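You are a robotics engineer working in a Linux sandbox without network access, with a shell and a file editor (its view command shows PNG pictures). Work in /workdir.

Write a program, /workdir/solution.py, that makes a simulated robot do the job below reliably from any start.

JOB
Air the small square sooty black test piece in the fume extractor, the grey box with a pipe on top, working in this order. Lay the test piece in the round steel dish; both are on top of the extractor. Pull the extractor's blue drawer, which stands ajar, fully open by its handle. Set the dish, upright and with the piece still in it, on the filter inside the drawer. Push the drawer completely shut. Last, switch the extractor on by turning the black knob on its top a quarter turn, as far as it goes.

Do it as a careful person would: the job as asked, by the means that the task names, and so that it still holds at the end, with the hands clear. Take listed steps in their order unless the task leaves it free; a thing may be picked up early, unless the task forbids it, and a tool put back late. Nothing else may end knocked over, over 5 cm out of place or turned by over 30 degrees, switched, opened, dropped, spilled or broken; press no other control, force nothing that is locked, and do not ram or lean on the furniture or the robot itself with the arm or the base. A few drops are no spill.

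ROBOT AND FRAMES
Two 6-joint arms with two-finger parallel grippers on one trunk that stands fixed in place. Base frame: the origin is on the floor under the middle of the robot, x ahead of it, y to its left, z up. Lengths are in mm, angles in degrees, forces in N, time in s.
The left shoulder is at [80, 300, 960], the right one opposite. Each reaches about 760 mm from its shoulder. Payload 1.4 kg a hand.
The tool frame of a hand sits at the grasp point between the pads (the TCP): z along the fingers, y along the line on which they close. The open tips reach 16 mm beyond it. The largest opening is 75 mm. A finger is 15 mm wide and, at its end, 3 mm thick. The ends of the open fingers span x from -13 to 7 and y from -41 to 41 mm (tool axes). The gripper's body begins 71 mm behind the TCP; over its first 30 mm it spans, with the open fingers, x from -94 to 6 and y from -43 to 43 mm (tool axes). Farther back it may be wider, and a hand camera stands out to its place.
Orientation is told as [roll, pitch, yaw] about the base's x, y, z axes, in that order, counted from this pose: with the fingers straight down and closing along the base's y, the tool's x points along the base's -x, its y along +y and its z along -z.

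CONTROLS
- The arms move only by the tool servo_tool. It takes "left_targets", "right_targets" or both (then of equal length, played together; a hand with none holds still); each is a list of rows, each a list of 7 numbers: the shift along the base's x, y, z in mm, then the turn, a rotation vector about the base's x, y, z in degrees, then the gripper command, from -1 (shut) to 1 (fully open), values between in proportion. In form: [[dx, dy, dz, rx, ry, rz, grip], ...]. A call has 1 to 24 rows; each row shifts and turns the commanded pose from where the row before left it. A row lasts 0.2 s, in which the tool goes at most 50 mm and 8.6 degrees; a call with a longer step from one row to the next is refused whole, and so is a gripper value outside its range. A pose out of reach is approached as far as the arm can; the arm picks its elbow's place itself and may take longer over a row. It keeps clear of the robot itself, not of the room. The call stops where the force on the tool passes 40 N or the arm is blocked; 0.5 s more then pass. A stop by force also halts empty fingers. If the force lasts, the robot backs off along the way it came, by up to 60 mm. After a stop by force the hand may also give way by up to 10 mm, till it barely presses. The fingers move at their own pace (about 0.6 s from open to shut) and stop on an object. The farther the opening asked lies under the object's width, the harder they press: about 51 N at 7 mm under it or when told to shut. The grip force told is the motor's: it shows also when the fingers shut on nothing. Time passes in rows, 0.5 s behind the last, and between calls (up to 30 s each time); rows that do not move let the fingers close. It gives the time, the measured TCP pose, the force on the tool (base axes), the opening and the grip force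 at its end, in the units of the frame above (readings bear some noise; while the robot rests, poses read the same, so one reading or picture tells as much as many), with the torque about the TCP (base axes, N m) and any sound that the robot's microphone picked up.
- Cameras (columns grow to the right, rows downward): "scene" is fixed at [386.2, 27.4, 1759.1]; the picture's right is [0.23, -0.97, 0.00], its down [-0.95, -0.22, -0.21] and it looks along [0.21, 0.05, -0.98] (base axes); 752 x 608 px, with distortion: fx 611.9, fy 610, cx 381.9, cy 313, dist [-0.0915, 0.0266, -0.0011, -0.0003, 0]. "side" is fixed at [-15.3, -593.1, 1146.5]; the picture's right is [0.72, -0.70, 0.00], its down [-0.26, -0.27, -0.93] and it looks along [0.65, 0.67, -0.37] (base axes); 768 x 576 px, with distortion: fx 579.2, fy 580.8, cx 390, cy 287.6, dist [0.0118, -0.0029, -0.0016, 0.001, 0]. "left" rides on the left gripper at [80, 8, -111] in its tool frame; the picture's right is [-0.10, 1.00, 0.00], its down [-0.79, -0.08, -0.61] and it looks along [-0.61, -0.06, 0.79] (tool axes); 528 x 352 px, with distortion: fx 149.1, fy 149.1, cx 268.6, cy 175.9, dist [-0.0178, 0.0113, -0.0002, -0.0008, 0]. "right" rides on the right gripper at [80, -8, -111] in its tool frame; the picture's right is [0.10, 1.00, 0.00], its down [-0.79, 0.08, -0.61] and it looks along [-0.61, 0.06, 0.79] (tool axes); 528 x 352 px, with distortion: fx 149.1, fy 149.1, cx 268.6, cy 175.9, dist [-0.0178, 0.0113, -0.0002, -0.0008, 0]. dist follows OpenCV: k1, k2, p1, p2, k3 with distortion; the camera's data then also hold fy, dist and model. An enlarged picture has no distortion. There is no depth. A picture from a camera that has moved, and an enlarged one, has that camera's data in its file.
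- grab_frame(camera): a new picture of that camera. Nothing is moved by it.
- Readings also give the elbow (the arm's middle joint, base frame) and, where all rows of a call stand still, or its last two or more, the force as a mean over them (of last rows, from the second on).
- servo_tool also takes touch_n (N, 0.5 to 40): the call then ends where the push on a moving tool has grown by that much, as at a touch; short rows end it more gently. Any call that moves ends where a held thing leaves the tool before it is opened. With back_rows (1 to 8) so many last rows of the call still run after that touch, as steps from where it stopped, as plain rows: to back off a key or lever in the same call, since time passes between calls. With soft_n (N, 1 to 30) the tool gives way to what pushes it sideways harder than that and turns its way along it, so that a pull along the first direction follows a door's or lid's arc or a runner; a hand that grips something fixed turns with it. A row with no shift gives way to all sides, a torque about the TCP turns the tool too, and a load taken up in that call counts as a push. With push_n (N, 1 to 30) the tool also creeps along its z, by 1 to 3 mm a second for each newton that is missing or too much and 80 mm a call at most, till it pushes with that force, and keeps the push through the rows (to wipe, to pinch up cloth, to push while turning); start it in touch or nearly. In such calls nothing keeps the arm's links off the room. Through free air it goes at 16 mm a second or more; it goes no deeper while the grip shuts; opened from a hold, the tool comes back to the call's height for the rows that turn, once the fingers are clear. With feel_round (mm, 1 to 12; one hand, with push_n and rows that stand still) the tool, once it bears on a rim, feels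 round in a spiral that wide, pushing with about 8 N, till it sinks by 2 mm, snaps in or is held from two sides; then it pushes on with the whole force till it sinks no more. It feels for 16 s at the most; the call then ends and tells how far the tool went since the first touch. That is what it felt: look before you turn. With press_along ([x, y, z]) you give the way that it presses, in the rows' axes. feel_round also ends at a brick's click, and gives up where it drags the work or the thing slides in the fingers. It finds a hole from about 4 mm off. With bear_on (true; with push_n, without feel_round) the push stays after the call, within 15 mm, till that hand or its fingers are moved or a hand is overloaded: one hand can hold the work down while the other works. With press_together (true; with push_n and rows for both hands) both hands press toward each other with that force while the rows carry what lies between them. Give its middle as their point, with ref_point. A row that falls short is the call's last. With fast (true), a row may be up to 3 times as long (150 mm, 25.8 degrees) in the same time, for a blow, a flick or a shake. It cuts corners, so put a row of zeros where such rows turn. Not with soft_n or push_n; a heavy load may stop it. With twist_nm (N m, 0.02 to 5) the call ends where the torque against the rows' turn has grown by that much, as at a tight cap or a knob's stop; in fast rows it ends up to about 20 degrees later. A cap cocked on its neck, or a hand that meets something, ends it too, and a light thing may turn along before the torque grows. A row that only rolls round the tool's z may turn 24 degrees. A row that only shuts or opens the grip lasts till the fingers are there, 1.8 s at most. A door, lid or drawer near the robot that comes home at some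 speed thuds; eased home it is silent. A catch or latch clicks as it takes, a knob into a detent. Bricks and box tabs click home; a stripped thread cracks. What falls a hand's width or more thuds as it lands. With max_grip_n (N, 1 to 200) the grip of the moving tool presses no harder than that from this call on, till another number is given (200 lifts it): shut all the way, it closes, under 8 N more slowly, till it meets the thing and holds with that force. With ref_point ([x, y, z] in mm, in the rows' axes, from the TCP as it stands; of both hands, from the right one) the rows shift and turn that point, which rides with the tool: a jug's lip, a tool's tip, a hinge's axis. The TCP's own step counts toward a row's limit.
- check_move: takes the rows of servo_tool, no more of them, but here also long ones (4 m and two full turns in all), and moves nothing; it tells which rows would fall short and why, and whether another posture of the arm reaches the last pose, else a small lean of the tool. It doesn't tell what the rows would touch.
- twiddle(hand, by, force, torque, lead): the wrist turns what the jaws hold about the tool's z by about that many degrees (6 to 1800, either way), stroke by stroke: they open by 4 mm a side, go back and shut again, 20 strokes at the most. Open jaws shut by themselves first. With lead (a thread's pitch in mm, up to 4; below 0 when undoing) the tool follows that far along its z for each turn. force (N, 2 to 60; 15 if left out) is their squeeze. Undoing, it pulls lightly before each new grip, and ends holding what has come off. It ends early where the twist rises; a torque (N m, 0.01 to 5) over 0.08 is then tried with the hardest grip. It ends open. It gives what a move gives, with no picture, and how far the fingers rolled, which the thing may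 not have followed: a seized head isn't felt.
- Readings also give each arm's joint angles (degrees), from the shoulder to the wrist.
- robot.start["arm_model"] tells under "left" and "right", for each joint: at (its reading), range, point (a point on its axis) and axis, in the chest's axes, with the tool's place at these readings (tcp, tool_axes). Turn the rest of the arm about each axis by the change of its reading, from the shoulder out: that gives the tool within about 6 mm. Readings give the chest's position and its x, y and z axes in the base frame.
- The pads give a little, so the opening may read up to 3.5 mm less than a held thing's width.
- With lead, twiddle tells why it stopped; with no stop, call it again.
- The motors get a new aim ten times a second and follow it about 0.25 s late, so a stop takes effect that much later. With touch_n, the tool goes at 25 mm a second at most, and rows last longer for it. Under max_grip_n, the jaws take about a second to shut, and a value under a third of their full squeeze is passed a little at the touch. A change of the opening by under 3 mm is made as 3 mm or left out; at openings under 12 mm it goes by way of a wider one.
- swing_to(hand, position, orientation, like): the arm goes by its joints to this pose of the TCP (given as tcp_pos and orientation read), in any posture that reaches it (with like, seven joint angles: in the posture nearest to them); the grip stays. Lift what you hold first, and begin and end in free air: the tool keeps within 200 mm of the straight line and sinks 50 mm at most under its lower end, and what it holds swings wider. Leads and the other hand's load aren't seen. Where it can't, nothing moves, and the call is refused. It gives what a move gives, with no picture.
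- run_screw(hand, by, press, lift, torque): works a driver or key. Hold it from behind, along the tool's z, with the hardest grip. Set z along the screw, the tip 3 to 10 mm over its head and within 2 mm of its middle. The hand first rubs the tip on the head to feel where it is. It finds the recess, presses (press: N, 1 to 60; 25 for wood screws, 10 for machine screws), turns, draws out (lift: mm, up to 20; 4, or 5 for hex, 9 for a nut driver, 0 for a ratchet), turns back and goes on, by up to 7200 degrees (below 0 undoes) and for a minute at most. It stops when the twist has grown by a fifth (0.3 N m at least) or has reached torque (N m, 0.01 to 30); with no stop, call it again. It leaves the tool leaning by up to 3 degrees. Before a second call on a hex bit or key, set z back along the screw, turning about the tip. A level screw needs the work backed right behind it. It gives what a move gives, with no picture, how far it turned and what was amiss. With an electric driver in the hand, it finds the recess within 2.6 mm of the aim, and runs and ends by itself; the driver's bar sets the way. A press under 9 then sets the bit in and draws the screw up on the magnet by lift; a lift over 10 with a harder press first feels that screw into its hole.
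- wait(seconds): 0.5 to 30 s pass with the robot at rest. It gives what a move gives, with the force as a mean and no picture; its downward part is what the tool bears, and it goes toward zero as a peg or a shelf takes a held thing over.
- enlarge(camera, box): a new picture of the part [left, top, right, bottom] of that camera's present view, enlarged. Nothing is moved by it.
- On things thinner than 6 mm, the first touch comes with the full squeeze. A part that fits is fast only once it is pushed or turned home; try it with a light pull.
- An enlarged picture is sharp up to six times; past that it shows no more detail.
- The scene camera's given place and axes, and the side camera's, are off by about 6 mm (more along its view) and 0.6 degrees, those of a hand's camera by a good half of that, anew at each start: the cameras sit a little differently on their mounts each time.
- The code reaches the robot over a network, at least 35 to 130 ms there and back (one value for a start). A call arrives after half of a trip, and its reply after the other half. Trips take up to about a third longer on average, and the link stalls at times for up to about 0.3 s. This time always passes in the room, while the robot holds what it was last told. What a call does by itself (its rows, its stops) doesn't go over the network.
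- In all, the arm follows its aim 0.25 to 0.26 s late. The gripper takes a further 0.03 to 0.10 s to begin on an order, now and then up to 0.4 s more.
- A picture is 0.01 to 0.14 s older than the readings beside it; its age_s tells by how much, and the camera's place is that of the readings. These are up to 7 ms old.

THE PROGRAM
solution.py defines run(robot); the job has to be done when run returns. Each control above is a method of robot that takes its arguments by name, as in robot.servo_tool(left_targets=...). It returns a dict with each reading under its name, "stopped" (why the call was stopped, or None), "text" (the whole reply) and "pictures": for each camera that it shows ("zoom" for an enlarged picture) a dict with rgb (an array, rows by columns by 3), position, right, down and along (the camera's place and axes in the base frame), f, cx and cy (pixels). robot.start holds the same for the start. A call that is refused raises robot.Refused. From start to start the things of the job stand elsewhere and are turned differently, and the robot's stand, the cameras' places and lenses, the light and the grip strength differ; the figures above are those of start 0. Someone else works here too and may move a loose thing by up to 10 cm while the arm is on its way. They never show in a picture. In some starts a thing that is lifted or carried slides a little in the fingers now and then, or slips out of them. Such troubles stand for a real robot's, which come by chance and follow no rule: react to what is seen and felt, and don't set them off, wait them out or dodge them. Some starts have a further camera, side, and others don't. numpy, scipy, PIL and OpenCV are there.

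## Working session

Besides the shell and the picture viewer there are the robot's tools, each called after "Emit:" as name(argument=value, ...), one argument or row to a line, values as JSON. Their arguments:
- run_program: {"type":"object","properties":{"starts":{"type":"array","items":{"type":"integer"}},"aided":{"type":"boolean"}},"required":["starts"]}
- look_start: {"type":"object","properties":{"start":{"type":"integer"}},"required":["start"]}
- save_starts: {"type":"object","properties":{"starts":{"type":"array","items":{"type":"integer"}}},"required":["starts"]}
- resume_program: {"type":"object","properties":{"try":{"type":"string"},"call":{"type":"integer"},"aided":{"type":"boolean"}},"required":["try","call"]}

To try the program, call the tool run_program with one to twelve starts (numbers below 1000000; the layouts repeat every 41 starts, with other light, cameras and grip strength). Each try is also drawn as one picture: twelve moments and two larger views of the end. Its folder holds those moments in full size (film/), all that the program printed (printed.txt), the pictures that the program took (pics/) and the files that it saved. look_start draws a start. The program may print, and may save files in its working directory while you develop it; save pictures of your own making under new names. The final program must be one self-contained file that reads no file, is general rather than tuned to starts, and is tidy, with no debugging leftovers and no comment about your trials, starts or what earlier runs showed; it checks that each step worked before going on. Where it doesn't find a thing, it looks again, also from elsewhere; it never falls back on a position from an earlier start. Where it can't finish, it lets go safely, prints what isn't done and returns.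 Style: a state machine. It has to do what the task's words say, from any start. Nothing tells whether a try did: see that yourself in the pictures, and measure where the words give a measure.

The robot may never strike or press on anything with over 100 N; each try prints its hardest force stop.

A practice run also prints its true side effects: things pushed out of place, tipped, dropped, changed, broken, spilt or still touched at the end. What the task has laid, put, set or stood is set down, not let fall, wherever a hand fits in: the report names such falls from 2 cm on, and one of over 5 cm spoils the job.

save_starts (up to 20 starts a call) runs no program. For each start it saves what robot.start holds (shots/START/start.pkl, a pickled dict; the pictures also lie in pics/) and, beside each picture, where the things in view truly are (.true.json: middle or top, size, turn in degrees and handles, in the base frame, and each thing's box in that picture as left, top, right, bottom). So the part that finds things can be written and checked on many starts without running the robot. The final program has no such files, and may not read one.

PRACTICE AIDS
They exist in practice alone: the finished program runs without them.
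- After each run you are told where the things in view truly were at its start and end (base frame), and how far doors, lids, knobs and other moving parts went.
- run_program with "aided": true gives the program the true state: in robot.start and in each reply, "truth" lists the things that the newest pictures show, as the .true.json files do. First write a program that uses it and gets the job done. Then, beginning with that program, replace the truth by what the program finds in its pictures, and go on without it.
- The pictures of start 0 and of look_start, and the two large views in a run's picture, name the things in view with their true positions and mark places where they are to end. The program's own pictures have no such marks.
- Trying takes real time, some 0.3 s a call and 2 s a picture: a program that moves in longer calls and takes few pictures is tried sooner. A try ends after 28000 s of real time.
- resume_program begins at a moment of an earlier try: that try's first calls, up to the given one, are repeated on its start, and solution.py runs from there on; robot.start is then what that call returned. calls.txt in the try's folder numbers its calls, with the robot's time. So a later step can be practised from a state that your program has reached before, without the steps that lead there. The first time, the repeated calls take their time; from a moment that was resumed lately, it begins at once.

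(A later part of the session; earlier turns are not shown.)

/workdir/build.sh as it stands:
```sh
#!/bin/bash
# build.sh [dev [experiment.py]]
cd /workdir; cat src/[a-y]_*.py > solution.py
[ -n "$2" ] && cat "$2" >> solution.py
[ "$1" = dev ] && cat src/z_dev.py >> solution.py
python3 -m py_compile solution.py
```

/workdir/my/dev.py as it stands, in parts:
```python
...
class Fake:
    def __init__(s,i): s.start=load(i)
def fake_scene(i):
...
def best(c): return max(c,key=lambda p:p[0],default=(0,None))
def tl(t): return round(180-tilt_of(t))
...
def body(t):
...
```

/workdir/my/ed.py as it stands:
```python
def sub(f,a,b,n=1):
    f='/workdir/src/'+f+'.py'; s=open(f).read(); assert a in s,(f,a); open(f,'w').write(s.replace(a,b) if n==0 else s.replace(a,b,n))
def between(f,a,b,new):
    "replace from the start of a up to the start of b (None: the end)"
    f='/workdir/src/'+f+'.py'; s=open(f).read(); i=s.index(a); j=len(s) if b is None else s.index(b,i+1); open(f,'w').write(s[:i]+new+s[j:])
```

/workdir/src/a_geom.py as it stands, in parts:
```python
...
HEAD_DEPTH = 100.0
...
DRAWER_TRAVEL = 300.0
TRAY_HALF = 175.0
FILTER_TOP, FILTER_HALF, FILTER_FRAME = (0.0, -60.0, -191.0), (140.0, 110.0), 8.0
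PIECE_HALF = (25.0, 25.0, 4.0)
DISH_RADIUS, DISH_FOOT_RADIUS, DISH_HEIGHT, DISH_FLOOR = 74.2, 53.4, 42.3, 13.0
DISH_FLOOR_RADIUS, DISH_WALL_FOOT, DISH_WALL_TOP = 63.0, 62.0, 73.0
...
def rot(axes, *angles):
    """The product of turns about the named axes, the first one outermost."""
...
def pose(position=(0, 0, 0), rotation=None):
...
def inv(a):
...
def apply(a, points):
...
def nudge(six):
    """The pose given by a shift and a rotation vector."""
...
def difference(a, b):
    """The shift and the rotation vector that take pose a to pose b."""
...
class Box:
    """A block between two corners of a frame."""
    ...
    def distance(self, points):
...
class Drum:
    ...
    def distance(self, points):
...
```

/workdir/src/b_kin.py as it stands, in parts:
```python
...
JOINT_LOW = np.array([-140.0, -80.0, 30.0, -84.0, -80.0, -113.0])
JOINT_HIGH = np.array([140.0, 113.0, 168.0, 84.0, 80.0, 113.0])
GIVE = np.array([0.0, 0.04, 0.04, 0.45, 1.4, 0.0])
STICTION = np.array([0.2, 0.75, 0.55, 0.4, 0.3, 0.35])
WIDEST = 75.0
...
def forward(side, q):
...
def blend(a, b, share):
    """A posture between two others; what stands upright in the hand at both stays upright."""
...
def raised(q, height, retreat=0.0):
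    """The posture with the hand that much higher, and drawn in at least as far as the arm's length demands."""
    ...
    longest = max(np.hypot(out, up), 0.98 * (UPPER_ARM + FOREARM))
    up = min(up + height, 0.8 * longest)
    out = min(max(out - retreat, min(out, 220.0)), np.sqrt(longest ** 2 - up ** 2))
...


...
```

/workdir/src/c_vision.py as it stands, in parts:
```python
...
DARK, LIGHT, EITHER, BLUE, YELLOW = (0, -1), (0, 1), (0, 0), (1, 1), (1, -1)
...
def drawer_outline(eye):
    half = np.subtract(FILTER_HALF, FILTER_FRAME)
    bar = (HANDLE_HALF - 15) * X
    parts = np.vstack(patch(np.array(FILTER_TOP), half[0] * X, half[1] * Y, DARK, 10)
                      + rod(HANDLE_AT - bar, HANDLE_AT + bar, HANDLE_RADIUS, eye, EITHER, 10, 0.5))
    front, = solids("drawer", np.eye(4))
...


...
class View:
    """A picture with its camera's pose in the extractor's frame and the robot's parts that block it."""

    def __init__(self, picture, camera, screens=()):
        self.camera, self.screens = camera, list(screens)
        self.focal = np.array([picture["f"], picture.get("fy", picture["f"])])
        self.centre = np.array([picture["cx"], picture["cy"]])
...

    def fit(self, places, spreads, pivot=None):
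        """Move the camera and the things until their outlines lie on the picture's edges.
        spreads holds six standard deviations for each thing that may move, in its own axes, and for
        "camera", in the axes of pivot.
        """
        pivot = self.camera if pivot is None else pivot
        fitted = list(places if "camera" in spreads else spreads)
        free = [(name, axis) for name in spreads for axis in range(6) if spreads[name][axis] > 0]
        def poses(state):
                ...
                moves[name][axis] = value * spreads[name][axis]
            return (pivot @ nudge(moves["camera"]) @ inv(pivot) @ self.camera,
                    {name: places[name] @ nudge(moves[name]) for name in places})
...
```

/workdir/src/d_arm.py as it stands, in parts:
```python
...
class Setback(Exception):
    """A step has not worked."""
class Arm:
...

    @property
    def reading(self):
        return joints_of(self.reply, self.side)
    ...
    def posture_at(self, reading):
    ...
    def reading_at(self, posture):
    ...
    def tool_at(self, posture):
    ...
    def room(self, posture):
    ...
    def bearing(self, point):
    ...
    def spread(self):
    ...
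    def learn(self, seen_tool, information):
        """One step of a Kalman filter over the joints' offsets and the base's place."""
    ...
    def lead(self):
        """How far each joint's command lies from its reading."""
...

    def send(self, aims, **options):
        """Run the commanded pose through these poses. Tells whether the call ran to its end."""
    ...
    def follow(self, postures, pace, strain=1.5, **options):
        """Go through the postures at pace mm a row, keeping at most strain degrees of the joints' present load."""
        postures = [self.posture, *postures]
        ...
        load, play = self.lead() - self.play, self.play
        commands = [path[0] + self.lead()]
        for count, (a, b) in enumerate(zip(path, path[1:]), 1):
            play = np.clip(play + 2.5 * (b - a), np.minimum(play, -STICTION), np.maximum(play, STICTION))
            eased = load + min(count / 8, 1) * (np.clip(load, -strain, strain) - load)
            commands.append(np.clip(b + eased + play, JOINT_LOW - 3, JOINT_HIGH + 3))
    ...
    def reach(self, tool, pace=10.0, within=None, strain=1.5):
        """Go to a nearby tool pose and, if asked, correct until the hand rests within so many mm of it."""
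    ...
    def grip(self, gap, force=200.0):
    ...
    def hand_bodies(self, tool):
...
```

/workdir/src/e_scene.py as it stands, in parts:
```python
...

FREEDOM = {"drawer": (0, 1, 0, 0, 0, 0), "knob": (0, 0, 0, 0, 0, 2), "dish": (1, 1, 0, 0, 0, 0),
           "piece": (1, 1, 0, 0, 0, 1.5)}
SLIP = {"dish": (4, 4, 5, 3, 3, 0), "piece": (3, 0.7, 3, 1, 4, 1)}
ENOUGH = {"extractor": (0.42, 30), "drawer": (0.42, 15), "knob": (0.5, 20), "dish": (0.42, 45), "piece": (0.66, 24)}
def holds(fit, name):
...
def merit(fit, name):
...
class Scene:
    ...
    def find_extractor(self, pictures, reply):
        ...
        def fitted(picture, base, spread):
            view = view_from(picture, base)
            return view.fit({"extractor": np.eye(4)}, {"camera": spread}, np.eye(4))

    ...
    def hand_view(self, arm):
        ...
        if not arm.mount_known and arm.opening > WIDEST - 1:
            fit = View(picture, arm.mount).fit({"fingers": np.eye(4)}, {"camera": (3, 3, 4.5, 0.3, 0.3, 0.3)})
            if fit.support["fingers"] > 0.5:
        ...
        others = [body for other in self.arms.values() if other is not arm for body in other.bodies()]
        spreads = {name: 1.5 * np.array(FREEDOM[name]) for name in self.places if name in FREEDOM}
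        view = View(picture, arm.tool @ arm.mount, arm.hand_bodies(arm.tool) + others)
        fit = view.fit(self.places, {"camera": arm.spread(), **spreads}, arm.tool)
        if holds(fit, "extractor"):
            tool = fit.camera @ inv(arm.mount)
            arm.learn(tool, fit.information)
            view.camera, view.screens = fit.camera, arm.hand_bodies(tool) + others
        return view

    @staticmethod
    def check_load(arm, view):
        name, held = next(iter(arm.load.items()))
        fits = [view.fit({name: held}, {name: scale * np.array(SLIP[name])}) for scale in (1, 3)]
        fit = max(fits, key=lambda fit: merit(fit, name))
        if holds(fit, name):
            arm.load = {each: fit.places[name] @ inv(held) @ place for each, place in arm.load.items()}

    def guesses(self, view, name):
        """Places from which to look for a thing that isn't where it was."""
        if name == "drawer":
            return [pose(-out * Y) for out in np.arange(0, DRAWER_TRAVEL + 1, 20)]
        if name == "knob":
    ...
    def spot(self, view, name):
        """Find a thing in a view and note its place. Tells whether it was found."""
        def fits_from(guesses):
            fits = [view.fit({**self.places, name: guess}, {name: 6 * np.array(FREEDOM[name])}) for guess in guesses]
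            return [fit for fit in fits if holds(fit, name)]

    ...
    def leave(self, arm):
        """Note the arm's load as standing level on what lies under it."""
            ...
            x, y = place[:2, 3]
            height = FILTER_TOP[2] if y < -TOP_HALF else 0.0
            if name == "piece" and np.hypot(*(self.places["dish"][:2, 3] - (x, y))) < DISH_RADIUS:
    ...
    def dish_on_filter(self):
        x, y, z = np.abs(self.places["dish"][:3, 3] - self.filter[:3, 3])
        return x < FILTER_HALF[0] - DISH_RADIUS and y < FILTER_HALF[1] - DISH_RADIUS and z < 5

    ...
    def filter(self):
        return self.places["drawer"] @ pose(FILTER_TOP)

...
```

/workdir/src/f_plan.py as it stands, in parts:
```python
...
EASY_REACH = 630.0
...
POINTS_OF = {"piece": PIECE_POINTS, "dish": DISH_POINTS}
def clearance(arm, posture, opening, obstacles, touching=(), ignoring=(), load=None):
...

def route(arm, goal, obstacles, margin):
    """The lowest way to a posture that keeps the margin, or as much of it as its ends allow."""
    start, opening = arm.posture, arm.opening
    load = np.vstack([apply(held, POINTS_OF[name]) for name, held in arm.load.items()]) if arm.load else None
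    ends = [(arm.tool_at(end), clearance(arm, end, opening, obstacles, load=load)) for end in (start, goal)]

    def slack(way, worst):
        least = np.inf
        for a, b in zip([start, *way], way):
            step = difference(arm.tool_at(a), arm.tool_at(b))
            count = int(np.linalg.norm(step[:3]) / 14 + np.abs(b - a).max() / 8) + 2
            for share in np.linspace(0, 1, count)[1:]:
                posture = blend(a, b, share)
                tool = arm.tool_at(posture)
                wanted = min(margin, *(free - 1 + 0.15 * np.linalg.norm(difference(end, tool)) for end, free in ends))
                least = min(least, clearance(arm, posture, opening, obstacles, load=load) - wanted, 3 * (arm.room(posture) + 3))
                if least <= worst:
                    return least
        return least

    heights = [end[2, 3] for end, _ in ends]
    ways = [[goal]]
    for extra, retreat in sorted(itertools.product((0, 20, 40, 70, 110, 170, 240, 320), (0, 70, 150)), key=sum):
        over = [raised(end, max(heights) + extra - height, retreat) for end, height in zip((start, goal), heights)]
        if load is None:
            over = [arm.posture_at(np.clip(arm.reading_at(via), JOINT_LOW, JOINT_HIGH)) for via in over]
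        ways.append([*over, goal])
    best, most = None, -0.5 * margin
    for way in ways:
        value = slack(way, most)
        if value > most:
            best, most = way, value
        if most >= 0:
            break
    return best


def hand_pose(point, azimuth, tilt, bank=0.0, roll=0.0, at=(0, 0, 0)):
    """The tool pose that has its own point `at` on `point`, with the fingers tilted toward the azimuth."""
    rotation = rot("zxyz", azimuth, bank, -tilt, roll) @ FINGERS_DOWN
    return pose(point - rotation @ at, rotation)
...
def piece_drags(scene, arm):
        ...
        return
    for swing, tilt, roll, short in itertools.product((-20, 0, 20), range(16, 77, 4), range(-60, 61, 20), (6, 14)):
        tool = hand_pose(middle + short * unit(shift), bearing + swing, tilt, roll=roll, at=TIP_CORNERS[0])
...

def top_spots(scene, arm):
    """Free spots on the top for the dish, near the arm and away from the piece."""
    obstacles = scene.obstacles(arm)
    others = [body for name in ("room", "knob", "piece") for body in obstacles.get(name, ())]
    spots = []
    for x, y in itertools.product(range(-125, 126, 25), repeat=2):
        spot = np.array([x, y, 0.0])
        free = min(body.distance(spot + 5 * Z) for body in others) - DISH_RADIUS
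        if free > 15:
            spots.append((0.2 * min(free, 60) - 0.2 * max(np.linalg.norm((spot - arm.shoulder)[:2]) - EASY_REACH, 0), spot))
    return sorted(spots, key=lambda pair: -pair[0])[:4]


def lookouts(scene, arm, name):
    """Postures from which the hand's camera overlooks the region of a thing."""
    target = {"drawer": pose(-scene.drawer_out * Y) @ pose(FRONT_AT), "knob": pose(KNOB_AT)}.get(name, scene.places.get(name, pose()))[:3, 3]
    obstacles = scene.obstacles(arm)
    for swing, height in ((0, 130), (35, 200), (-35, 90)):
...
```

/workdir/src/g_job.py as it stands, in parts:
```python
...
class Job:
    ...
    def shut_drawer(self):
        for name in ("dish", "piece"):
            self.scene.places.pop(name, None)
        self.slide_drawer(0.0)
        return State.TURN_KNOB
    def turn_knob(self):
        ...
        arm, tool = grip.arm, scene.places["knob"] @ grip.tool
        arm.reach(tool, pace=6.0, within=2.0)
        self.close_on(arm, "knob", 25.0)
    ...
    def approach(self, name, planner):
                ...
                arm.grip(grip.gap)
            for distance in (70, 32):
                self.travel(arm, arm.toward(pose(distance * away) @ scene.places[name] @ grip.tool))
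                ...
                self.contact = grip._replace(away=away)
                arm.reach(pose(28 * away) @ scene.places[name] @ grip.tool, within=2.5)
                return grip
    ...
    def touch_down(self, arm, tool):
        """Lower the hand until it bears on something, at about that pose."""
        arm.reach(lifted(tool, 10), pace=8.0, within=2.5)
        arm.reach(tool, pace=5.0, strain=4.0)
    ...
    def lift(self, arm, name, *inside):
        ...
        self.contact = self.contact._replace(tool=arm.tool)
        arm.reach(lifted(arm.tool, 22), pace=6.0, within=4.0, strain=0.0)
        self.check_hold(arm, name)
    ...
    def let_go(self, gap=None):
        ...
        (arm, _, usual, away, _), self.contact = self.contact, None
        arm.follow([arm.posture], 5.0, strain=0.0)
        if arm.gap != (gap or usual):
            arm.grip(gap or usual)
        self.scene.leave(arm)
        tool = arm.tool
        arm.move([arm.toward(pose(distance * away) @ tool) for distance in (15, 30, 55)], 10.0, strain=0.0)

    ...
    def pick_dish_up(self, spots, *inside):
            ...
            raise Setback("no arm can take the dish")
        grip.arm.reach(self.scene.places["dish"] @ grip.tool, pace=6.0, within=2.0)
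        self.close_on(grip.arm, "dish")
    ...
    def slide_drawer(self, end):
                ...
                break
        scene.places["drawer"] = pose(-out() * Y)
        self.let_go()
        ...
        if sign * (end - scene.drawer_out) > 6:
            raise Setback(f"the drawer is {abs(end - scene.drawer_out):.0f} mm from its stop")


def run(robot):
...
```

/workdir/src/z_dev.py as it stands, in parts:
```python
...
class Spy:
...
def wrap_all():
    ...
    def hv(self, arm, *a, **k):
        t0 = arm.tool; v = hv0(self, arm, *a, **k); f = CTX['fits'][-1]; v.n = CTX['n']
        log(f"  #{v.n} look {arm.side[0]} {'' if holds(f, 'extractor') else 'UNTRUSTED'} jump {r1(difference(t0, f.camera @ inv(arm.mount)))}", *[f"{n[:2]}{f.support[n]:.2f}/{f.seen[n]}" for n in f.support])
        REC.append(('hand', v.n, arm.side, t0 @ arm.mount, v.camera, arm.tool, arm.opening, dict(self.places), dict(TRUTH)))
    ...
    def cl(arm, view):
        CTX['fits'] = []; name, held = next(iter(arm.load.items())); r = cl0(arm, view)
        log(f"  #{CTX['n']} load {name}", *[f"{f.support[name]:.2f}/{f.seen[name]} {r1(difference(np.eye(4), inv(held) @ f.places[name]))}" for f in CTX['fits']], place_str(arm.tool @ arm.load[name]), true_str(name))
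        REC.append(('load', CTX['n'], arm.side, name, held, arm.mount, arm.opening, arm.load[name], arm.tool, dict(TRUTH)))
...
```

View /tmp/a.png

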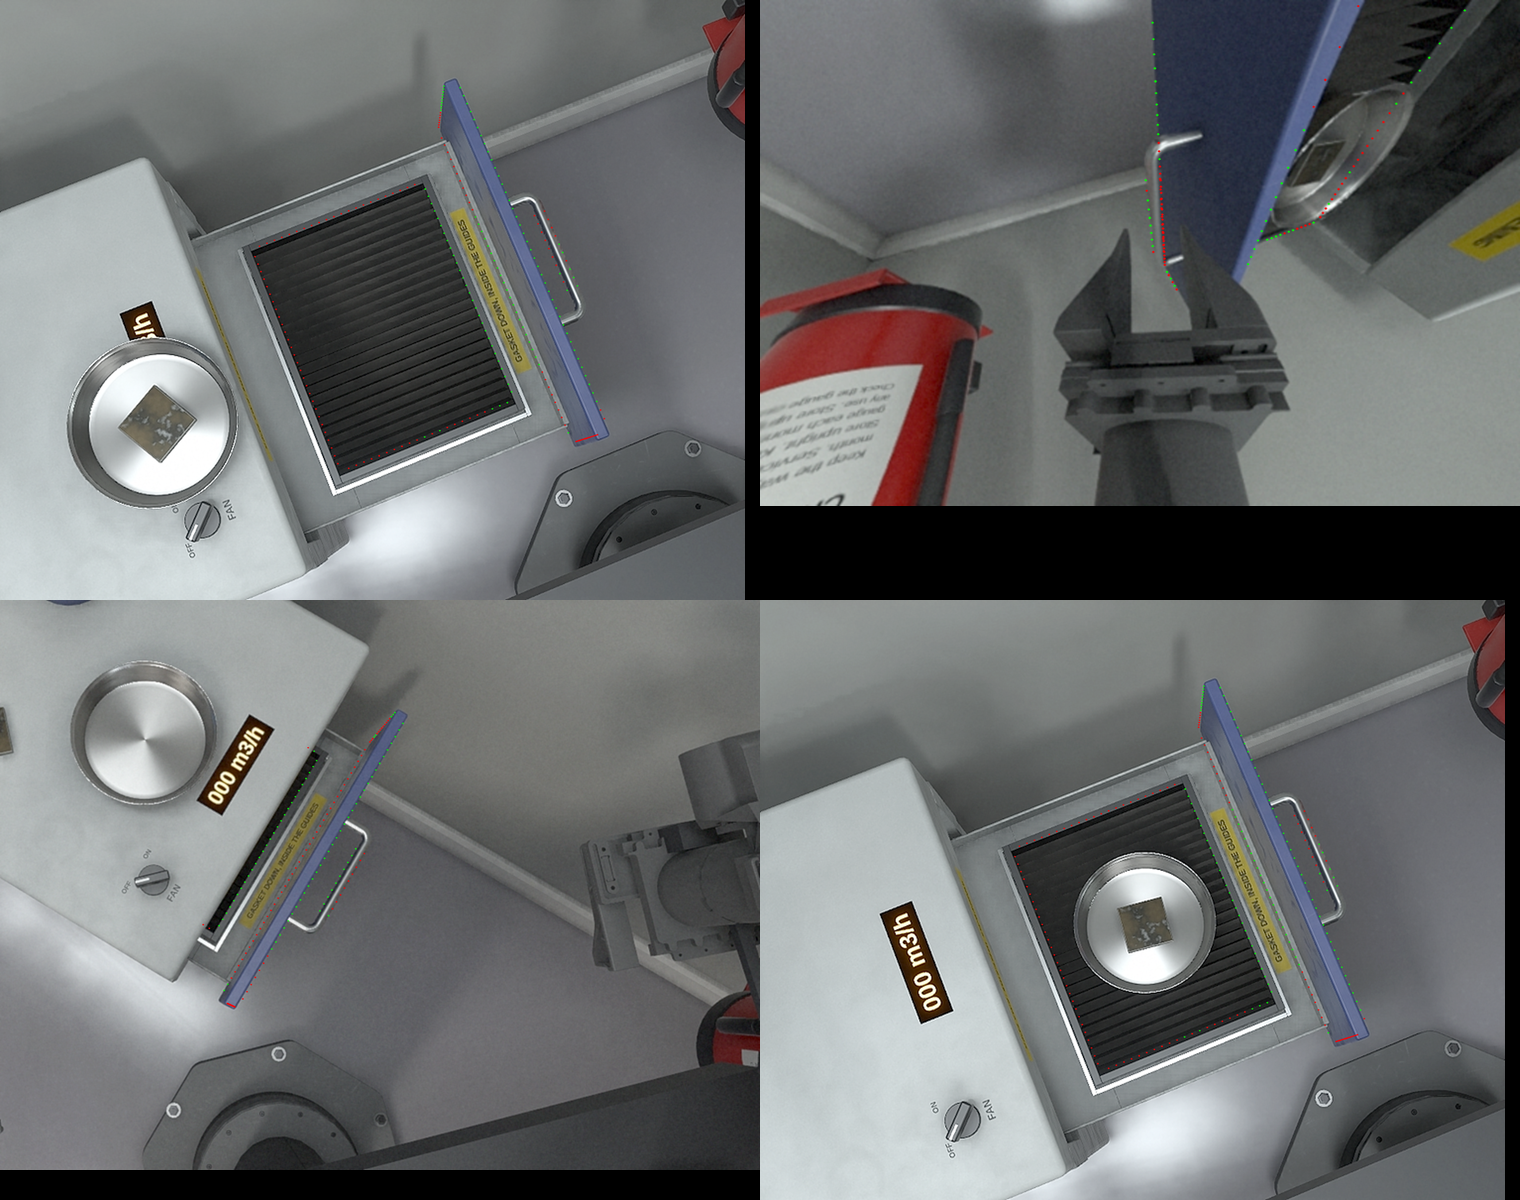

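```bash
cd /workdir/my && python3 - <<'E'
from ed import *
sub('a_geom','FILTER_TOP, FILTER_HALF, FILTER_FRAME = (0.0, -60.0, -191.0), (140.0, 110.0), 8.0','FILTER_TOP, FILTER_HALF, FILTER_BED = (0.0, -60.5, -191.0), (132.0, 102.0), -195.0')
sub('a_geom','74.2, 53.4, 42.3, 13.0','74.2, 53.4, 42.3, 13.5')
sub('a_geom','\nX, Y, Z','WEIGHT_OF = {"piece": 1.5, "dish": 1.6}\n\nX, Y, Z')
sub('b_kin','STICTION =','STIFFNESS = np.array([80.0, 80.0, 80.0, 10.0, 10.0, 10.0])\nSTICTION =')
sub('c_vision','''    half = np.subtract(FILTER_HALF, FILTER_FRAME)
''','')
sub('c_vision','half[0] * X, half[1] * Y, DARK, 10)\n                      + rod','FILTER_HALF[0] * X, FILTER_HALF[1] * Y, DARK, 10)\n                      + rod')
sub('c_vision','''    def __init__(self, picture, camera, screens=()):
        self.camera, self.screens = camera, list(screens)
''','''    def __init__(self, picture, camera, screens=(), pivot=None):
        self.camera, self.screens, self.pivot = camera, list(screens), np.eye(4) if pivot is None else pivot
''')
sub('c_vision','def fit(self, places, spreads, pivot=None):','def fit(self, places, spreads):')
sub('c_vision','''        pivot = self.camera if pivot is None else pivot
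''','')
sub('c_vision','(pivot @ nudge(moves["camera"]) @ inv(pivot) @','(self.pivot @ nudge(moves["camera"]) @ inv(self.pivot) @')
sub('c_vision','in the axes of pivot.',"in the axes of the view's pivot.")
sub('e_scene','{"camera": spread}, np.eye(4))','{"camera": spread})')
sub('e_scene','fit = View(picture, arm.mount).fit(','fit = View(picture, arm.mount, pivot=arm.mount).fit(')
between('e_scene','        spreads = {name: 1.5','    def guesses','''        spreads = {name: 1.5 * np.array(FREEDOM[name]) for name in self.places if name in FREEDOM}
        view = View(picture, arm.tool @ arm.mount, arm.hand_bodies(arm.tool) + others, arm.tool)
        fit = view.fit(self.places, {"camera": arm.spread(), **spreads})
        if sum(merit(fit, name) for name in ("extractor", "drawer") if name in self.places) > 12:
            view.camera, view.pivot = fit.camera, fit.camera @ inv(arm.mount)
            view.screens = arm.hand_bodies(view.pivot) + others
            arm.learn(view.pivot, fit.information)
        return view

    @staticmethod
    def check_load(arm, view):
        name, held = next(iter(arm.load.items()))
        near, far = (view.fit({name: held}, {"camera": spread}) for spread in SLIPS)
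        fit = far if far.support[name] > near.support[name] + 0.12 else near
        if holds(fit, name):
            arm.load = {each: arm.mount @ inv(fit.camera) @ place for each, place in arm.load.items()}

''')
sub('e_scene','SLIP = {"dish": (4, 4, 5, 3, 3, 0), "piece": (3, 0.7, 3, 1, 4, 1)}','SLIPS = ((2, 1.2, 2, 1.2, 3, 1.2), (7, 1.2, 7, 2, 12, 2))\nCAMERA_SLACK = (1.5, 1.5, 2.5, 0.7, 0.7, 0.3)')
sub('e_scene','"drawer": (0, 1, 0, 0, 0, 0)','"drawer": (0, 1.5, 0, 0, 0, 0)')
sub('e_scene','''        def fits_from(guesses):
            fits = [view.fit({**self.places, name: guess}, {name: 6 * np.array(FREEDOM[name])}) for guess in guesses]
''','''        spreads = {name: 6 * np.array(FREEDOM[name]), **({"camera": CAMERA_SLACK} if name == "drawer" else {})}
        others = {"extractor": np.eye(4)} if name == "drawer" else self.places

        def fits_from(guesses):
            fits = [view.fit({**others, name: guess}, spreads) for guess in guesses]
''')
sub('e_scene','np.arange(0, DRAWER_TRAVEL + 1, 20)','np.arange(0, DRAWER_TRAVEL + 1, 30)')
sub('e_scene','''        return self.places["drawer"] @ pose(FILTER_TOP)''','''        return self.places["drawer"] @ pose((*FILTER_TOP[:2], FILTER_BED))''')
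sub('e_scene','height = FILTER_TOP[2] if','height = FILTER_BED if')
sub('e_scene','''    @property
    def piece_in_dish''','''    def slide(self, out):
        """Note the drawer, with what is in it, as that far out."""
        shift = pose((self.drawer_out - out) * Y)
        self.places = {name: shift @ place if name == "drawer" or place[2, 3] < -HEAD_DEPTH else place
                       for name, place in self.places.items()}

    @property
    def piece_in_dish''')
sub('e_scene','y < FILTER_HALF[1] - DISH_RADIUS','y < FILTER_HALF[1] - DISH_WALL_FOOT')
sub('e_scene','x < FILTER_HALF[0] - DISH_RADIUS','x < FILTER_HALF[0] - DISH_WALL_FOOT')
# arm feed-forward
sub('d_arm','''    def send(self''','''    def sag(self, posture):
        """How far each joint's command has to lead for the arm to bear its load."""
        def energy(q):
            return sum(WEIGHT_OF[name] * (forward(self.side, q) @ held)[2, 3] for name, held in self.load.items()) / 1000

        torques = np.degrees([energy(posture + step) - energy(posture) for step in np.eye(6)])
        return np.degrees(torques / STIFFNESS)

    def send(self''')
sub('d_arm',"keeping at most strain degrees of the joints' present load.","keeping at most strain degrees of what else now loads the joints.")
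sub('d_arm','''        commands = [path[0] + self.lead()]
        for count, (a, b) in enumerate(zip(path, path[1:]), 1):
''','''        sags = np.linspace(self.sag(postures[0]), self.sag(postures[-1]), len(path))
        kept = np.clip(load - sags[0], -strain, strain)
        commands = [path[0] + self.lead()]
        for count, (a, b) in enumerate(zip(path, path[1:]), 1):
''')
sub('d_arm','(np.clip(load, -strain, strain) - load)','(sags[count] + kept - load)')
# router
between('f_plan','def route(','def hand_pose(','''def route(arm, goal, obstacles, margin):
    """A low way to a posture that keeps the margin, or as much of it as its ends allow. None if there is none."""
    start, opening = arm.posture, arm.opening
    load = np.vstack([apply(held, POINTS_OF[name]) for name, held in arm.load.items()]) if arm.load else None
    ends = [(arm.tool_at(end), clearance(arm, end, opening, obstacles, load=load)) for end in (start, goal)]
    least_room = min(0, arm.room(start), arm.room(goal)) - 3

    def allowed(posture):
        tool = arm.tool_at(posture)
        wanted = min(margin, *(free - 2 + 0.15 * np.linalg.norm(difference(end, tool)) for end, free in ends))
        return arm.room(posture) >= least_room and clearance(arm, posture, opening, obstacles, load=load) >= wanted

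    def clear(a, b):
        count = int(np.linalg.norm(difference(arm.tool_at(a), arm.tool_at(b))[:3]) / 14 + np.abs(b - a).max() / 8) + 3
        return all(allowed(blend(a, b, share)) for share in np.linspace(0, 1, count)[:0:-1])

    if clear(start, goal):
        return [goal]
    heights = [end[2, 3] for end, _ in ends]
    for extra, retreat in sorted(itertools.product((0, 20, 40, 70, 110, 170, 240), (0, 70, 150)), key=sum):
        over = [raised(end, max(heights) + extra - height, retreat) for end, height in zip((start, goal), heights)]
        if load is None:
            over = [arm.posture_at(np.clip(arm.reading_at(via), JOINT_LOW, JOINT_HIGH)) for via in over]
        if all(clear(a, b) for a, b in zip([start, *over], [*over, goal])):
            return [*over, goal]
    return detour(start, goal, clear)


def detour(start, goal, clear):
    """Grow random ways from both ends until two of them can be joined."""
    chance, trees = np.random.default_rng(0), ([[start]], [[goal]])
    for attempt in range(600):
        own, other = trees[attempt % 2], trees[1 - attempt % 2]
        way = own[chance.integers(len(own))]
        via = blend(way[-1], other[0][0], chance.uniform() ** 3)
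        via = raised(via, chance.uniform(-40, 160), chance.uniform(-130, 130)) + chance.uniform(-25, 25) * np.eye(6)[0]
        if not clear(way[-1], via):
            continue
        own.append([*way, via])
        for rest in (other[0], min(other, key=lambda each: np.linalg.norm(each[-1] - via))):
            if clear(via, rest[-1]):
                whole = (own[-1] + rest[::-1])[::-1 if attempt % 2 else 1]
                for k in range(len(whole) - 2, 0, -1):
                    if clear(whole[k - 1], whole[k + 1]):
                        del whole[k]
                return whole[1:]
    return None


''')
sub('b_kin','up = min(up + height, 0.8 * longest)','up = np.clip(up + height, -0.8 * longest, 0.8 * longest)')
between('f_plan','def top_spots(','def lookouts(','''def top_spots(scene, arm):
    """Free spots on the top for the dish, near the arm and out of its way to the piece."""
    obstacles, piece = scene.obstacles(arm), scene.places["piece"][:3, 3]
    others = [body for name in ("room", "knob", "piece") for body in obstacles[name]]
    nearest = min(scene.arms.values(), key=lambda each: np.linalg.norm(each.shoulder - piece))
    lane = Box((-240, -40, 0), (0, 40, 50), pose(piece, rot("z", nearest.bearing(piece))))
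    spots = []
    for x, y in itertools.product(range(-135, 136, 15), repeat=2):
        spot = np.array([x, y, 0.0])
        free = min(body.distance(spot + 5 * Z) for body in others) - DISH_RADIUS
        if free > 15 and np.linalg.norm(spot - scene.places.get("dish", pose(1000 * Z))[:3, 3]) > 30:
            too_far = max(np.linalg.norm((spot - arm.shoulder)[:2]) - EASY_REACH, 0)
            spots.append((0.1 * min(free, 40) + 0.3 * min(lane.distance(spot) - DISH_RADIUS, 50) - 0.15 * too_far, spot))
    return sorted(spots, key=lambda pair: -pair[0])[:4]


''')
sub('f_plan','itertools.product((-20, 0, 20), range(16, 77, 4)','itertools.product(range(-30, 31, 15), range(16, 77, 4)')
# job
sub('g_job','''        for name in ("dish", "piece"):
            self.scene.places.pop(name, None)
''','')
sub('g_job','scene.places["drawer"] = pose(-out() * Y)','scene.slide(np.clip(out(), 0, DRAWER_TRAVEL))')
sub('g_job','''        arm.follow([arm.posture], 5.0, strain=0.0)
''','''        self.scene.leave(arm)
        arm.follow([arm.posture], 5.0, strain=0.0)
''')
sub('g_job','''            arm.grip(gap or usual)
        self.scene.leave(arm)
''','''            arm.grip(gap or usual)
''')
sub('g_job','''                arm.reach(pose(28 * away) @ scene.places[name] @ grip.tool, within=2.5)''','''                arm.reach(pose(24 * away) @ scene.places[name] @ grip.tool, within=4.0)''')
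sub('g_job','for distance in (70, 32):','for distance in (75, 38):')
sub('g_job','arm.reach(lifted(tool, 10), pace=8.0, within=2.5)','arm.reach(lifted(tool, 10), pace=8.0, within=4.5)')
sub('g_job','arm.reach(lifted(arm.tool, 22), pace=6.0, within=4.0, strain=0.0)','arm.reach(lifted(arm.tool, 22), pace=6.0, within=8.0, strain=0.0)')
sub('g_job','grip.tool, pace=6.0, within=2.0)','grip.tool, pace=6.0, within=3.5)')
sub('g_job','arm.reach(tool, pace=6.0, within=2.0)','arm.reach(tool, pace=6.0, within=2.5)')
sub('g_job','''            raise Setback(f"the drawer is {abs(end - scene.drawer_out):.0f} mm from its stop")
''','''            raise Setback(f"the drawer is {abs(end - scene.drawer_out):.0f} mm from its stop")
        scene.slide(end)
''')
sub('z_dev',"{'' if holds(f, 'extractor') else 'UNTRUSTED'}","{'' if v.camera is f.camera else 'UNTRUSTED'}")
sub('z_dev',"{r1(difference(np.eye(4), inv(held) @ f.places[name]))}","{r1(difference(np.eye(4), arm.mount @ inv(f.camera)))}")
sub('z_dev',"place_str(arm.tool @ arm.load[name]), true_str(name))","place_str(arm.tool @ arm.load[name]), true_str(name), 'lead', r1(arm.lead() - arm.play), r1(arm.sag(arm.posture)))")
E
cat > t8.py <<'E'
# offline: sequence of drags / shifts till the piece can be taken
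from dev import *
def rest(sc):
    for a in sc.arms.values():
        q=raised(a.home,100,90); s=1 if a.side=='left' else -1
        a.reply=dict(a.reply); a.reply[a.side+'_joint angles']=[-s*q[0],q[1],0,q[2],q[3],90+s*q[4],s*q[5]]
def seq(sc):
    L=sc.arms['left']; P=sc.places; rad=lambda p:int(np.linalg.norm((p[:3,3]-L.shoulder)[:2])); xy=lambda p:p[:2,3].round().astype(int).tolist()
    o=f"P{rad(P['piece'])}{xy(P['piece'])} D{rad(P['dish'])}{xy(P['dish'])} "
    for k in range(5):
        r,g=best(c for a in sc.arms.values() for c in piece_grips(sc,a))
        if g: return o+f"GRIP {g.arm.side[0]} {r:.0f} t{tl(g.tool)}"
        if best(piece_grips(sc,L,False))[1] is None:
            r,g=best(c for a in sc.arms.values() for c in piece_drags(sc,a))
            if g: P['piece']=pose(g.shift)@P['piece']; o+=f"drag t{tl(g.tool)} {g.shift[:2].round()} ->{rad(P['piece'])} "; continue
        r,g=best(c for a in sc.arms.values() for c in dish_grips(sc,a,top_spots(sc,a)))
        if not g: return o+'STUCK'
        r,l=best(dish_sets(sc,g.arm,inv(g.tool),top_spots(sc,g.arm))); P['dish']=l@inv(g.tool); o+=f"shift{xy(P['dish'])}{rad(P['dish'])} "
    return o+'FAIL'
if __name__=='__main__':
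  for i in range(int(sys.argv[1]),int(sys.argv[2])):
    sc=fake_scene(i); rest(sc); t=time.time(); o=seq(sc)
    if 'drag' in o or 'shift' in o or 'GRIP' not in o: print(i,o,f'{time.time()-t:.0f}s',flush=True)
E
export OMP_NUM_THREADS=1 OPENBLAS_NUM_THREADS=1; (python3 t8.py 0 20 > /tmp/o1 2>&1 & python3 t8.py 20 41 > /tmp/o2 2>&1; wait); cat /tmp/o1 /tmp/o2; cd ..; ./build.sh dev
```

```text
1 P707[-107, 141] D612[-114, -6] drag t64 [-56. -23.] ->651 GRIP l 25 t48 17s
5 P674[-28, 103] D628[-1, -41] drag t48 [-60.  -5.] ->623 GRIP l 36 t40 16s
6 P722[-83, 87] D605[-122, -56] drag t72 [-79. -15.] ->654 GRIP l 33 t52 13s
10 P727[-89, 101] D670[-35, -75] drag t60 [-62. -79.] ->628 GRIP l 33 t48 16s
12 P707[-54, 139] D617[-18, -80] drag t56 [-68. -42.] ->629 GRIP l 36 t40 11s
17 P695[-32, 143] D627[1, -47] drag t52 [-67. -22.] ->629 GRIP l 36 t44 11s
20 P681[-9, 87] D555[-57, -99] drag t52 [-58. -14.] ->625 GRIP l 34 t48 19s
25 P662[-120, 142] D568[-117, -5] drag t48 [-29.  -8.] ->636 drag t40 [-14. -15.] ->616 shift[-60, -15]610 GRIP l 36 t36 33s
28 P713[-69, 104] D669[-7, -90] drag t52 [-71. -56.] ->623 GRIP l 32 t44 14s
30 P734[-62, 130] D595[-125, -20] drag t64 [-99. -16.] ->649 GRIP l 33 t56 11s
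35 P717[-5, 94] D614[-28, -66] drag t56 [-109.  -13.] ->624 GRIP l 36 t40 15s
37 P719[-37, 122] D624[-44, -67] drag t56 [-74. -51.] ->629 GRIP l 36 t44 8s
```

Emit:
run_program(
  starts=[4,30,22,6],
  aided=true,
)

```text
start 4: the program ran to its end; ended at 477 s after 185 calls; force stops 1, the hardest at 53 N; side effects: filter drawer is still touched; picture: runs/011_start4/film.png
truly, at the start (base frame, mm): sooty test piece middle [673.0, 221.0, 804.0], turned -91.0 degrees; steel parts dish middle [626.0, 59.0, 821.0], turned 130.0 degrees; filter drawer middle [511.0, -68.0, 607.0], slid to 60.0 (shut 0.0, open 300.0); used filter middle [587.0, 7.0, 584.0], turned -45.0 degrees; extractor switch middle [481.0, 85.0, 811.0], turned to 0.0 degrees (shut 0.0, open 90.0); fire extinguisher middle [119.0, -615.0, 809.0], turned -135.0 degrees
truly, at the end (base frame, mm): sooty test piece middle [628.0, 58.0, 818.0], turned -113.0 degrees; steel parts dish middle [626.0, 59.0, 821.0], turned 130.0 degrees; filter drawer middle [355.0, -224.0, 607.0], slid to 280.6 (shut 0.0, open 300.0); used filter middle [431.0, -149.0, 584.0], turned -45.0 degrees; extractor switch middle [481.0, 85.0, 811.0], turned to 0.0 degrees (shut 0.0, open 90.0); fire extinguisher middle [119.0, -615.0, 809.0], turned -135.0 degrees
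truly, parts that move: filter drawer slides from 0 (shut) to 300 (open) mm: 60 at the start, 60 to 300 on the way, 280.6 at the end; extractor switch turns from 0 (shut) to 90 (open) degrees: 0 at the start, 0 to 0 on the way, 0 at the end

start 30: the program ran to its end; ended at 264 s after 141 calls; force stops 0; side effects: none; picture: runs/011_start30/film.png
truly, at the start (base frame, mm): sooty test piece middle [791.0, 228.0, 804.0], turned -130.0 degrees; steel parts dish middle [640.0, 166.0, 821.0], turned 28.0 degrees; filter drawer middle [582.0, -68.0, 607.0], slid to 60.0 (shut 0.0, open 300.0); used filter middle [658.0, 7.0, 584.0], turned -45.0 degrees; extractor switch middle [552.0, 85.0, 811.0], turned to 0.0 degrees (shut 0.0, open 90.0); fire extinguisher middle [190.0, -615.0, 809.0], turned -135.0 degrees
truly, at the end (base frame, mm): sooty test piece middle [755.0, 248.0, 804.0], turned -136.0 degrees; steel parts dish middle [640.0, 166.0, 821.0], turned 28.0 degrees; filter drawer middle [582.0, -68.0, 607.0], slid to 60.0 (shut 0.0, open 300.0); used filter middle [658.0, 7.0, 584.0], turned -45.0 degrees; extractor switch middle [552.0, 85.0, 811.0], turned to 0.0 degrees (shut 0.0, open 90.0); fire extinguisher middle [190.0, -615.0, 809.0], turned -135.0 degrees
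truly, parts that move: filter drawer slides from 0 (shut) to 300 (open) mm: 60 at the start, 60 to 60 on the way, 60 at the end; extractor switch turns from 0 (shut) to 90 (open) degrees: 0 at the start, 0 to 0 on the way, 0 at the end

start 22: the program ran to its end; ended at 200 s after 104 calls; force stops 0; side effects: none; picture: runs/011_start22/film.png
truly, at the start (base frame, mm): sooty test piece middle [427.0, 693.0, 804.0], turned 90.0 degrees; steel parts dish middle [424.0, 505.0, 821.0], turned -64.0 degrees; filter drawer middle [460.0, 413.0, 607.0], slid to 60.0 (shut 0.0, open 300.0); used filter middle [460.0, 520.0, 584.0], turned 0.0 degrees; extractor switch middle [330.0, 500.0, 811.0], turned to 0.0 degrees (shut 0.0, open 90.0); fire extinguisher middle [569.0, -251.0, 809.0], turned -90.0 degrees
truly, at the end (base frame, mm): sooty test piece middle [465.0, 280.0, 623.0], turned -36.0 degrees; steel parts dish middle [462.0, 283.0, 626.0], turned -127.0 degrees; filter drawer middle [460.0, 173.0, 607.0], slid to 299.9 (shut 0.0, open 300.0); used filter middle [460.0, 280.0, 584.0], turned 0.0 degrees; extractor switch middle [330.0, 500.0, 811.0], turned to 0.0 degrees (shut 0.0, open 90.0); fire extinguisher middle [569.0, -251.0, 809.0], turned -90.0 degrees
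truly, parts that move: filter drawer slides from 0 (shut) to 300 (open) mm: 60 at the start, 60 to 300 on the way, 299.9 at the end; extractor switch turns from 0 (shut) to 90 (open) degrees: 0 at the start, 0 to 0 on the way, 0 at the end

start 6: the program ran to its end; ended at 336 s after 163 calls; force stops 0; side effects: none; picture: runs/011_start6/film.png
truly, at the start (base frame, mm): sooty test piece middle [781.0, 247.0, 804.0], turned -122.0 degrees; steel parts dish middle [652.0, 173.0, 821.0], turned 112.0 degrees; filter drawer middle [617.0, -33.0, 607.0], slid to 60.0 (shut 0.0, open 300.0); used filter middle [693.0, 42.0, 584.0], turned -45.0 degrees; extractor switch middle [587.0, 121.0, 811.0], turned to 0.0 degrees (shut 0.0, open 90.0); fire extinguisher middle [225.0, -580.0, 809.0], turned -135.0 degrees
truly, at the end (base frame, mm): sooty test piece middle [544.0, -150.0, 623.0], turned -122.0 degrees; steel parts dish middle [524.0, -130.0, 626.0], turned 92.0 degrees; filter drawer middle [448.0, -203.0, 607.0], slid to 300.0 (shut 0.0, open 300.0); used filter middle [523.0, -127.0, 584.0], turned -45.0 degrees; extractor switch middle [587.0, 121.0, 811.0], turned to -0.0 degrees (shut 0.0, open 90.0); fire extinguisher middle [225.0, -580.0, 809.0], turned -135.0 degrees
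truly, parts that move: filter drawer slides from 0 (shut) to 300 (open) mm: 60 at the start, 60 to 300 on the way, 300 at the end; extractor switch turns from 0 (shut) to 90 (open) degrees: 0 at the start, 0 to 0 on the way, -0 at the end
```

```bash
cd /workdir && cat > my/lg.sh <<'E'
#!/bin/bash
# lg.sh run from to : log lines between two call numbers
awk -v a=$2 -v b=$3 '{ if (match($0,/#[0-9]+/)) n=substr($0,RSTART+1,RLENGTH-1)+0; if (n>=a && n<=b) print }' /workdir/runs/$1/log.txt | sed 's/, /,/g; s/ tilt 0.0//; s/ tilt 0$//; s/ tz[-0-9.]*//; s/^ *//; s/ [a-z][a-z]0.00\/0//g' | cut -c1-${4:-170}
E
cat > my/st.sh <<'E'
#!/bin/bash
# states and troubles
for r in "$@"; do echo "--- $r"; awk '{ if (match($0,/#[0-9]+/)) n=substr($0,RSTART,RLENGTH); if ($2=="==") { if ($3!="touch_down" && $3!="let_go") printf "%s%s ", $3, n } else if ($0 !~ /^ +#/) print "\n  " n, $0 }' /workdir/runs/$r/log.txt | grep -v '^$' | cut -c1-330; done
E
chmod +x my/*.sh; my/st.sh 011_start4 011_start30 011_start22 011_start6
```

```text
--- 011_start4
survey take_piece#7 lay_piece#27 open_drawer#41 
  #59 [187s] OPEN_DRAWER: the right arm has no clear way
open_drawer#59 
  #74 [228s] OPEN_DRAWER: the right arm has no clear way
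open_drawer#74 
  #99 [284s] OPEN_DRAWER: the drawer is 15 mm from its stop
open_drawer#99 
  #128 [377s] OPEN_DRAWER: the drawer is 15 mm from its stop
open_drawer#128 
  #156 [475s] OPEN_DRAWER: the drawer is 15 mm from its stop
open_drawer#156 
  #183 [551s] OPEN_DRAWER: the drawer is 16 mm from its stop
open_drawer#183 
  #185 [562s] OPEN_DRAWER: the right arm was stopped: stopped in row 7 (right hand): the force on the tool passed its limit at 53 N (the readings are from after the stop); the commanded pose is now the measured one
  #185 [576s] rest: the right arm has no clear way
  #185 [576s] Not done: opening the drawer, setting the dish on the filter, shutting the drawer, switching the extractor on
  #185 real 576s
--- 011_start30
survey take_piece#7 draw_piece_nearer#9 take_piece#32 draw_piece_nearer#34 take_piece#56 draw_piece_nearer#58 take_piece#73 draw_piece_nearer#75 take_piece#90 draw_piece_nearer#92 take_piece#108 draw_piece_nearer#110 take_piece#124 draw_piece_nearer#126 
  #141 [327s] Not done: laying the test piece in the dish, opening the drawer, setting the dish on the filter, shutting the drawer, switching the extractor on
  #141 real 327s
--- 011_start22
survey take_piece#6 lay_piece#23 open_drawer#36 take_dish#67 set_dish#81 shut_drawer#97 
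  #98 [223s] SHUT_DRAWER: no arm can take the handle
shut_drawer#98 
  #99 [227s] SHUT_DRAWER: no arm can take the handle
shut_drawer#99 
  #100 [232s] SHUT_DRAWER: no arm can take the handle
shut_drawer#100 
  #101 [238s] SHUT_DRAWER: no arm can take the handle
shut_drawer#101 
  #102 [243s] SHUT_DRAWER: no arm can take the handle
shut_drawer#102 
  #103 [249s] SHUT_DRAWER: no arm can take the handle
shut_drawer#103 
  #104 [254s] SHUT_DRAWER: no arm can take the handle
  #104 [254s] Not done: shutting the drawer, switching the extractor on
  #104 real 254s
--- 011_start6
survey take_piece#7 draw_piece_nearer#9 take_piece#24 draw_piece_nearer#26 take_piece#39 draw_piece_nearer#41 take_piece#59 draw_piece_nearer#61 take_piece#74 lay_piece#93 open_drawer#104 take_dish#124 set_dish#139 shut_drawer#156 
  #157 [351s] SHUT_DRAWER: no arm can take the handle
shut_drawer#157 
  #158 [360s] SHUT_DRAWER: no arm can take the handle
shut_drawer#158 
  #159 [369s] SHUT_DRAWER: no arm can take the handle
shut_drawer#159 
  #160 [379s] SHUT_DRAWER: no arm can take the handle
shut_drawer#160 
  #161 [389s] SHUT_DRAWER: no arm can take the handle
shut_drawer#161 
  #162 [399s] SHUT_DRAWER: no arm can take the handle
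shut_drawer#162 
  #163 [412s] SHUT_DRAWER: no arm can take the handle
  #163 [412s] Not done: shutting the drawer, switching the extractor on
  #163 real 412s
```

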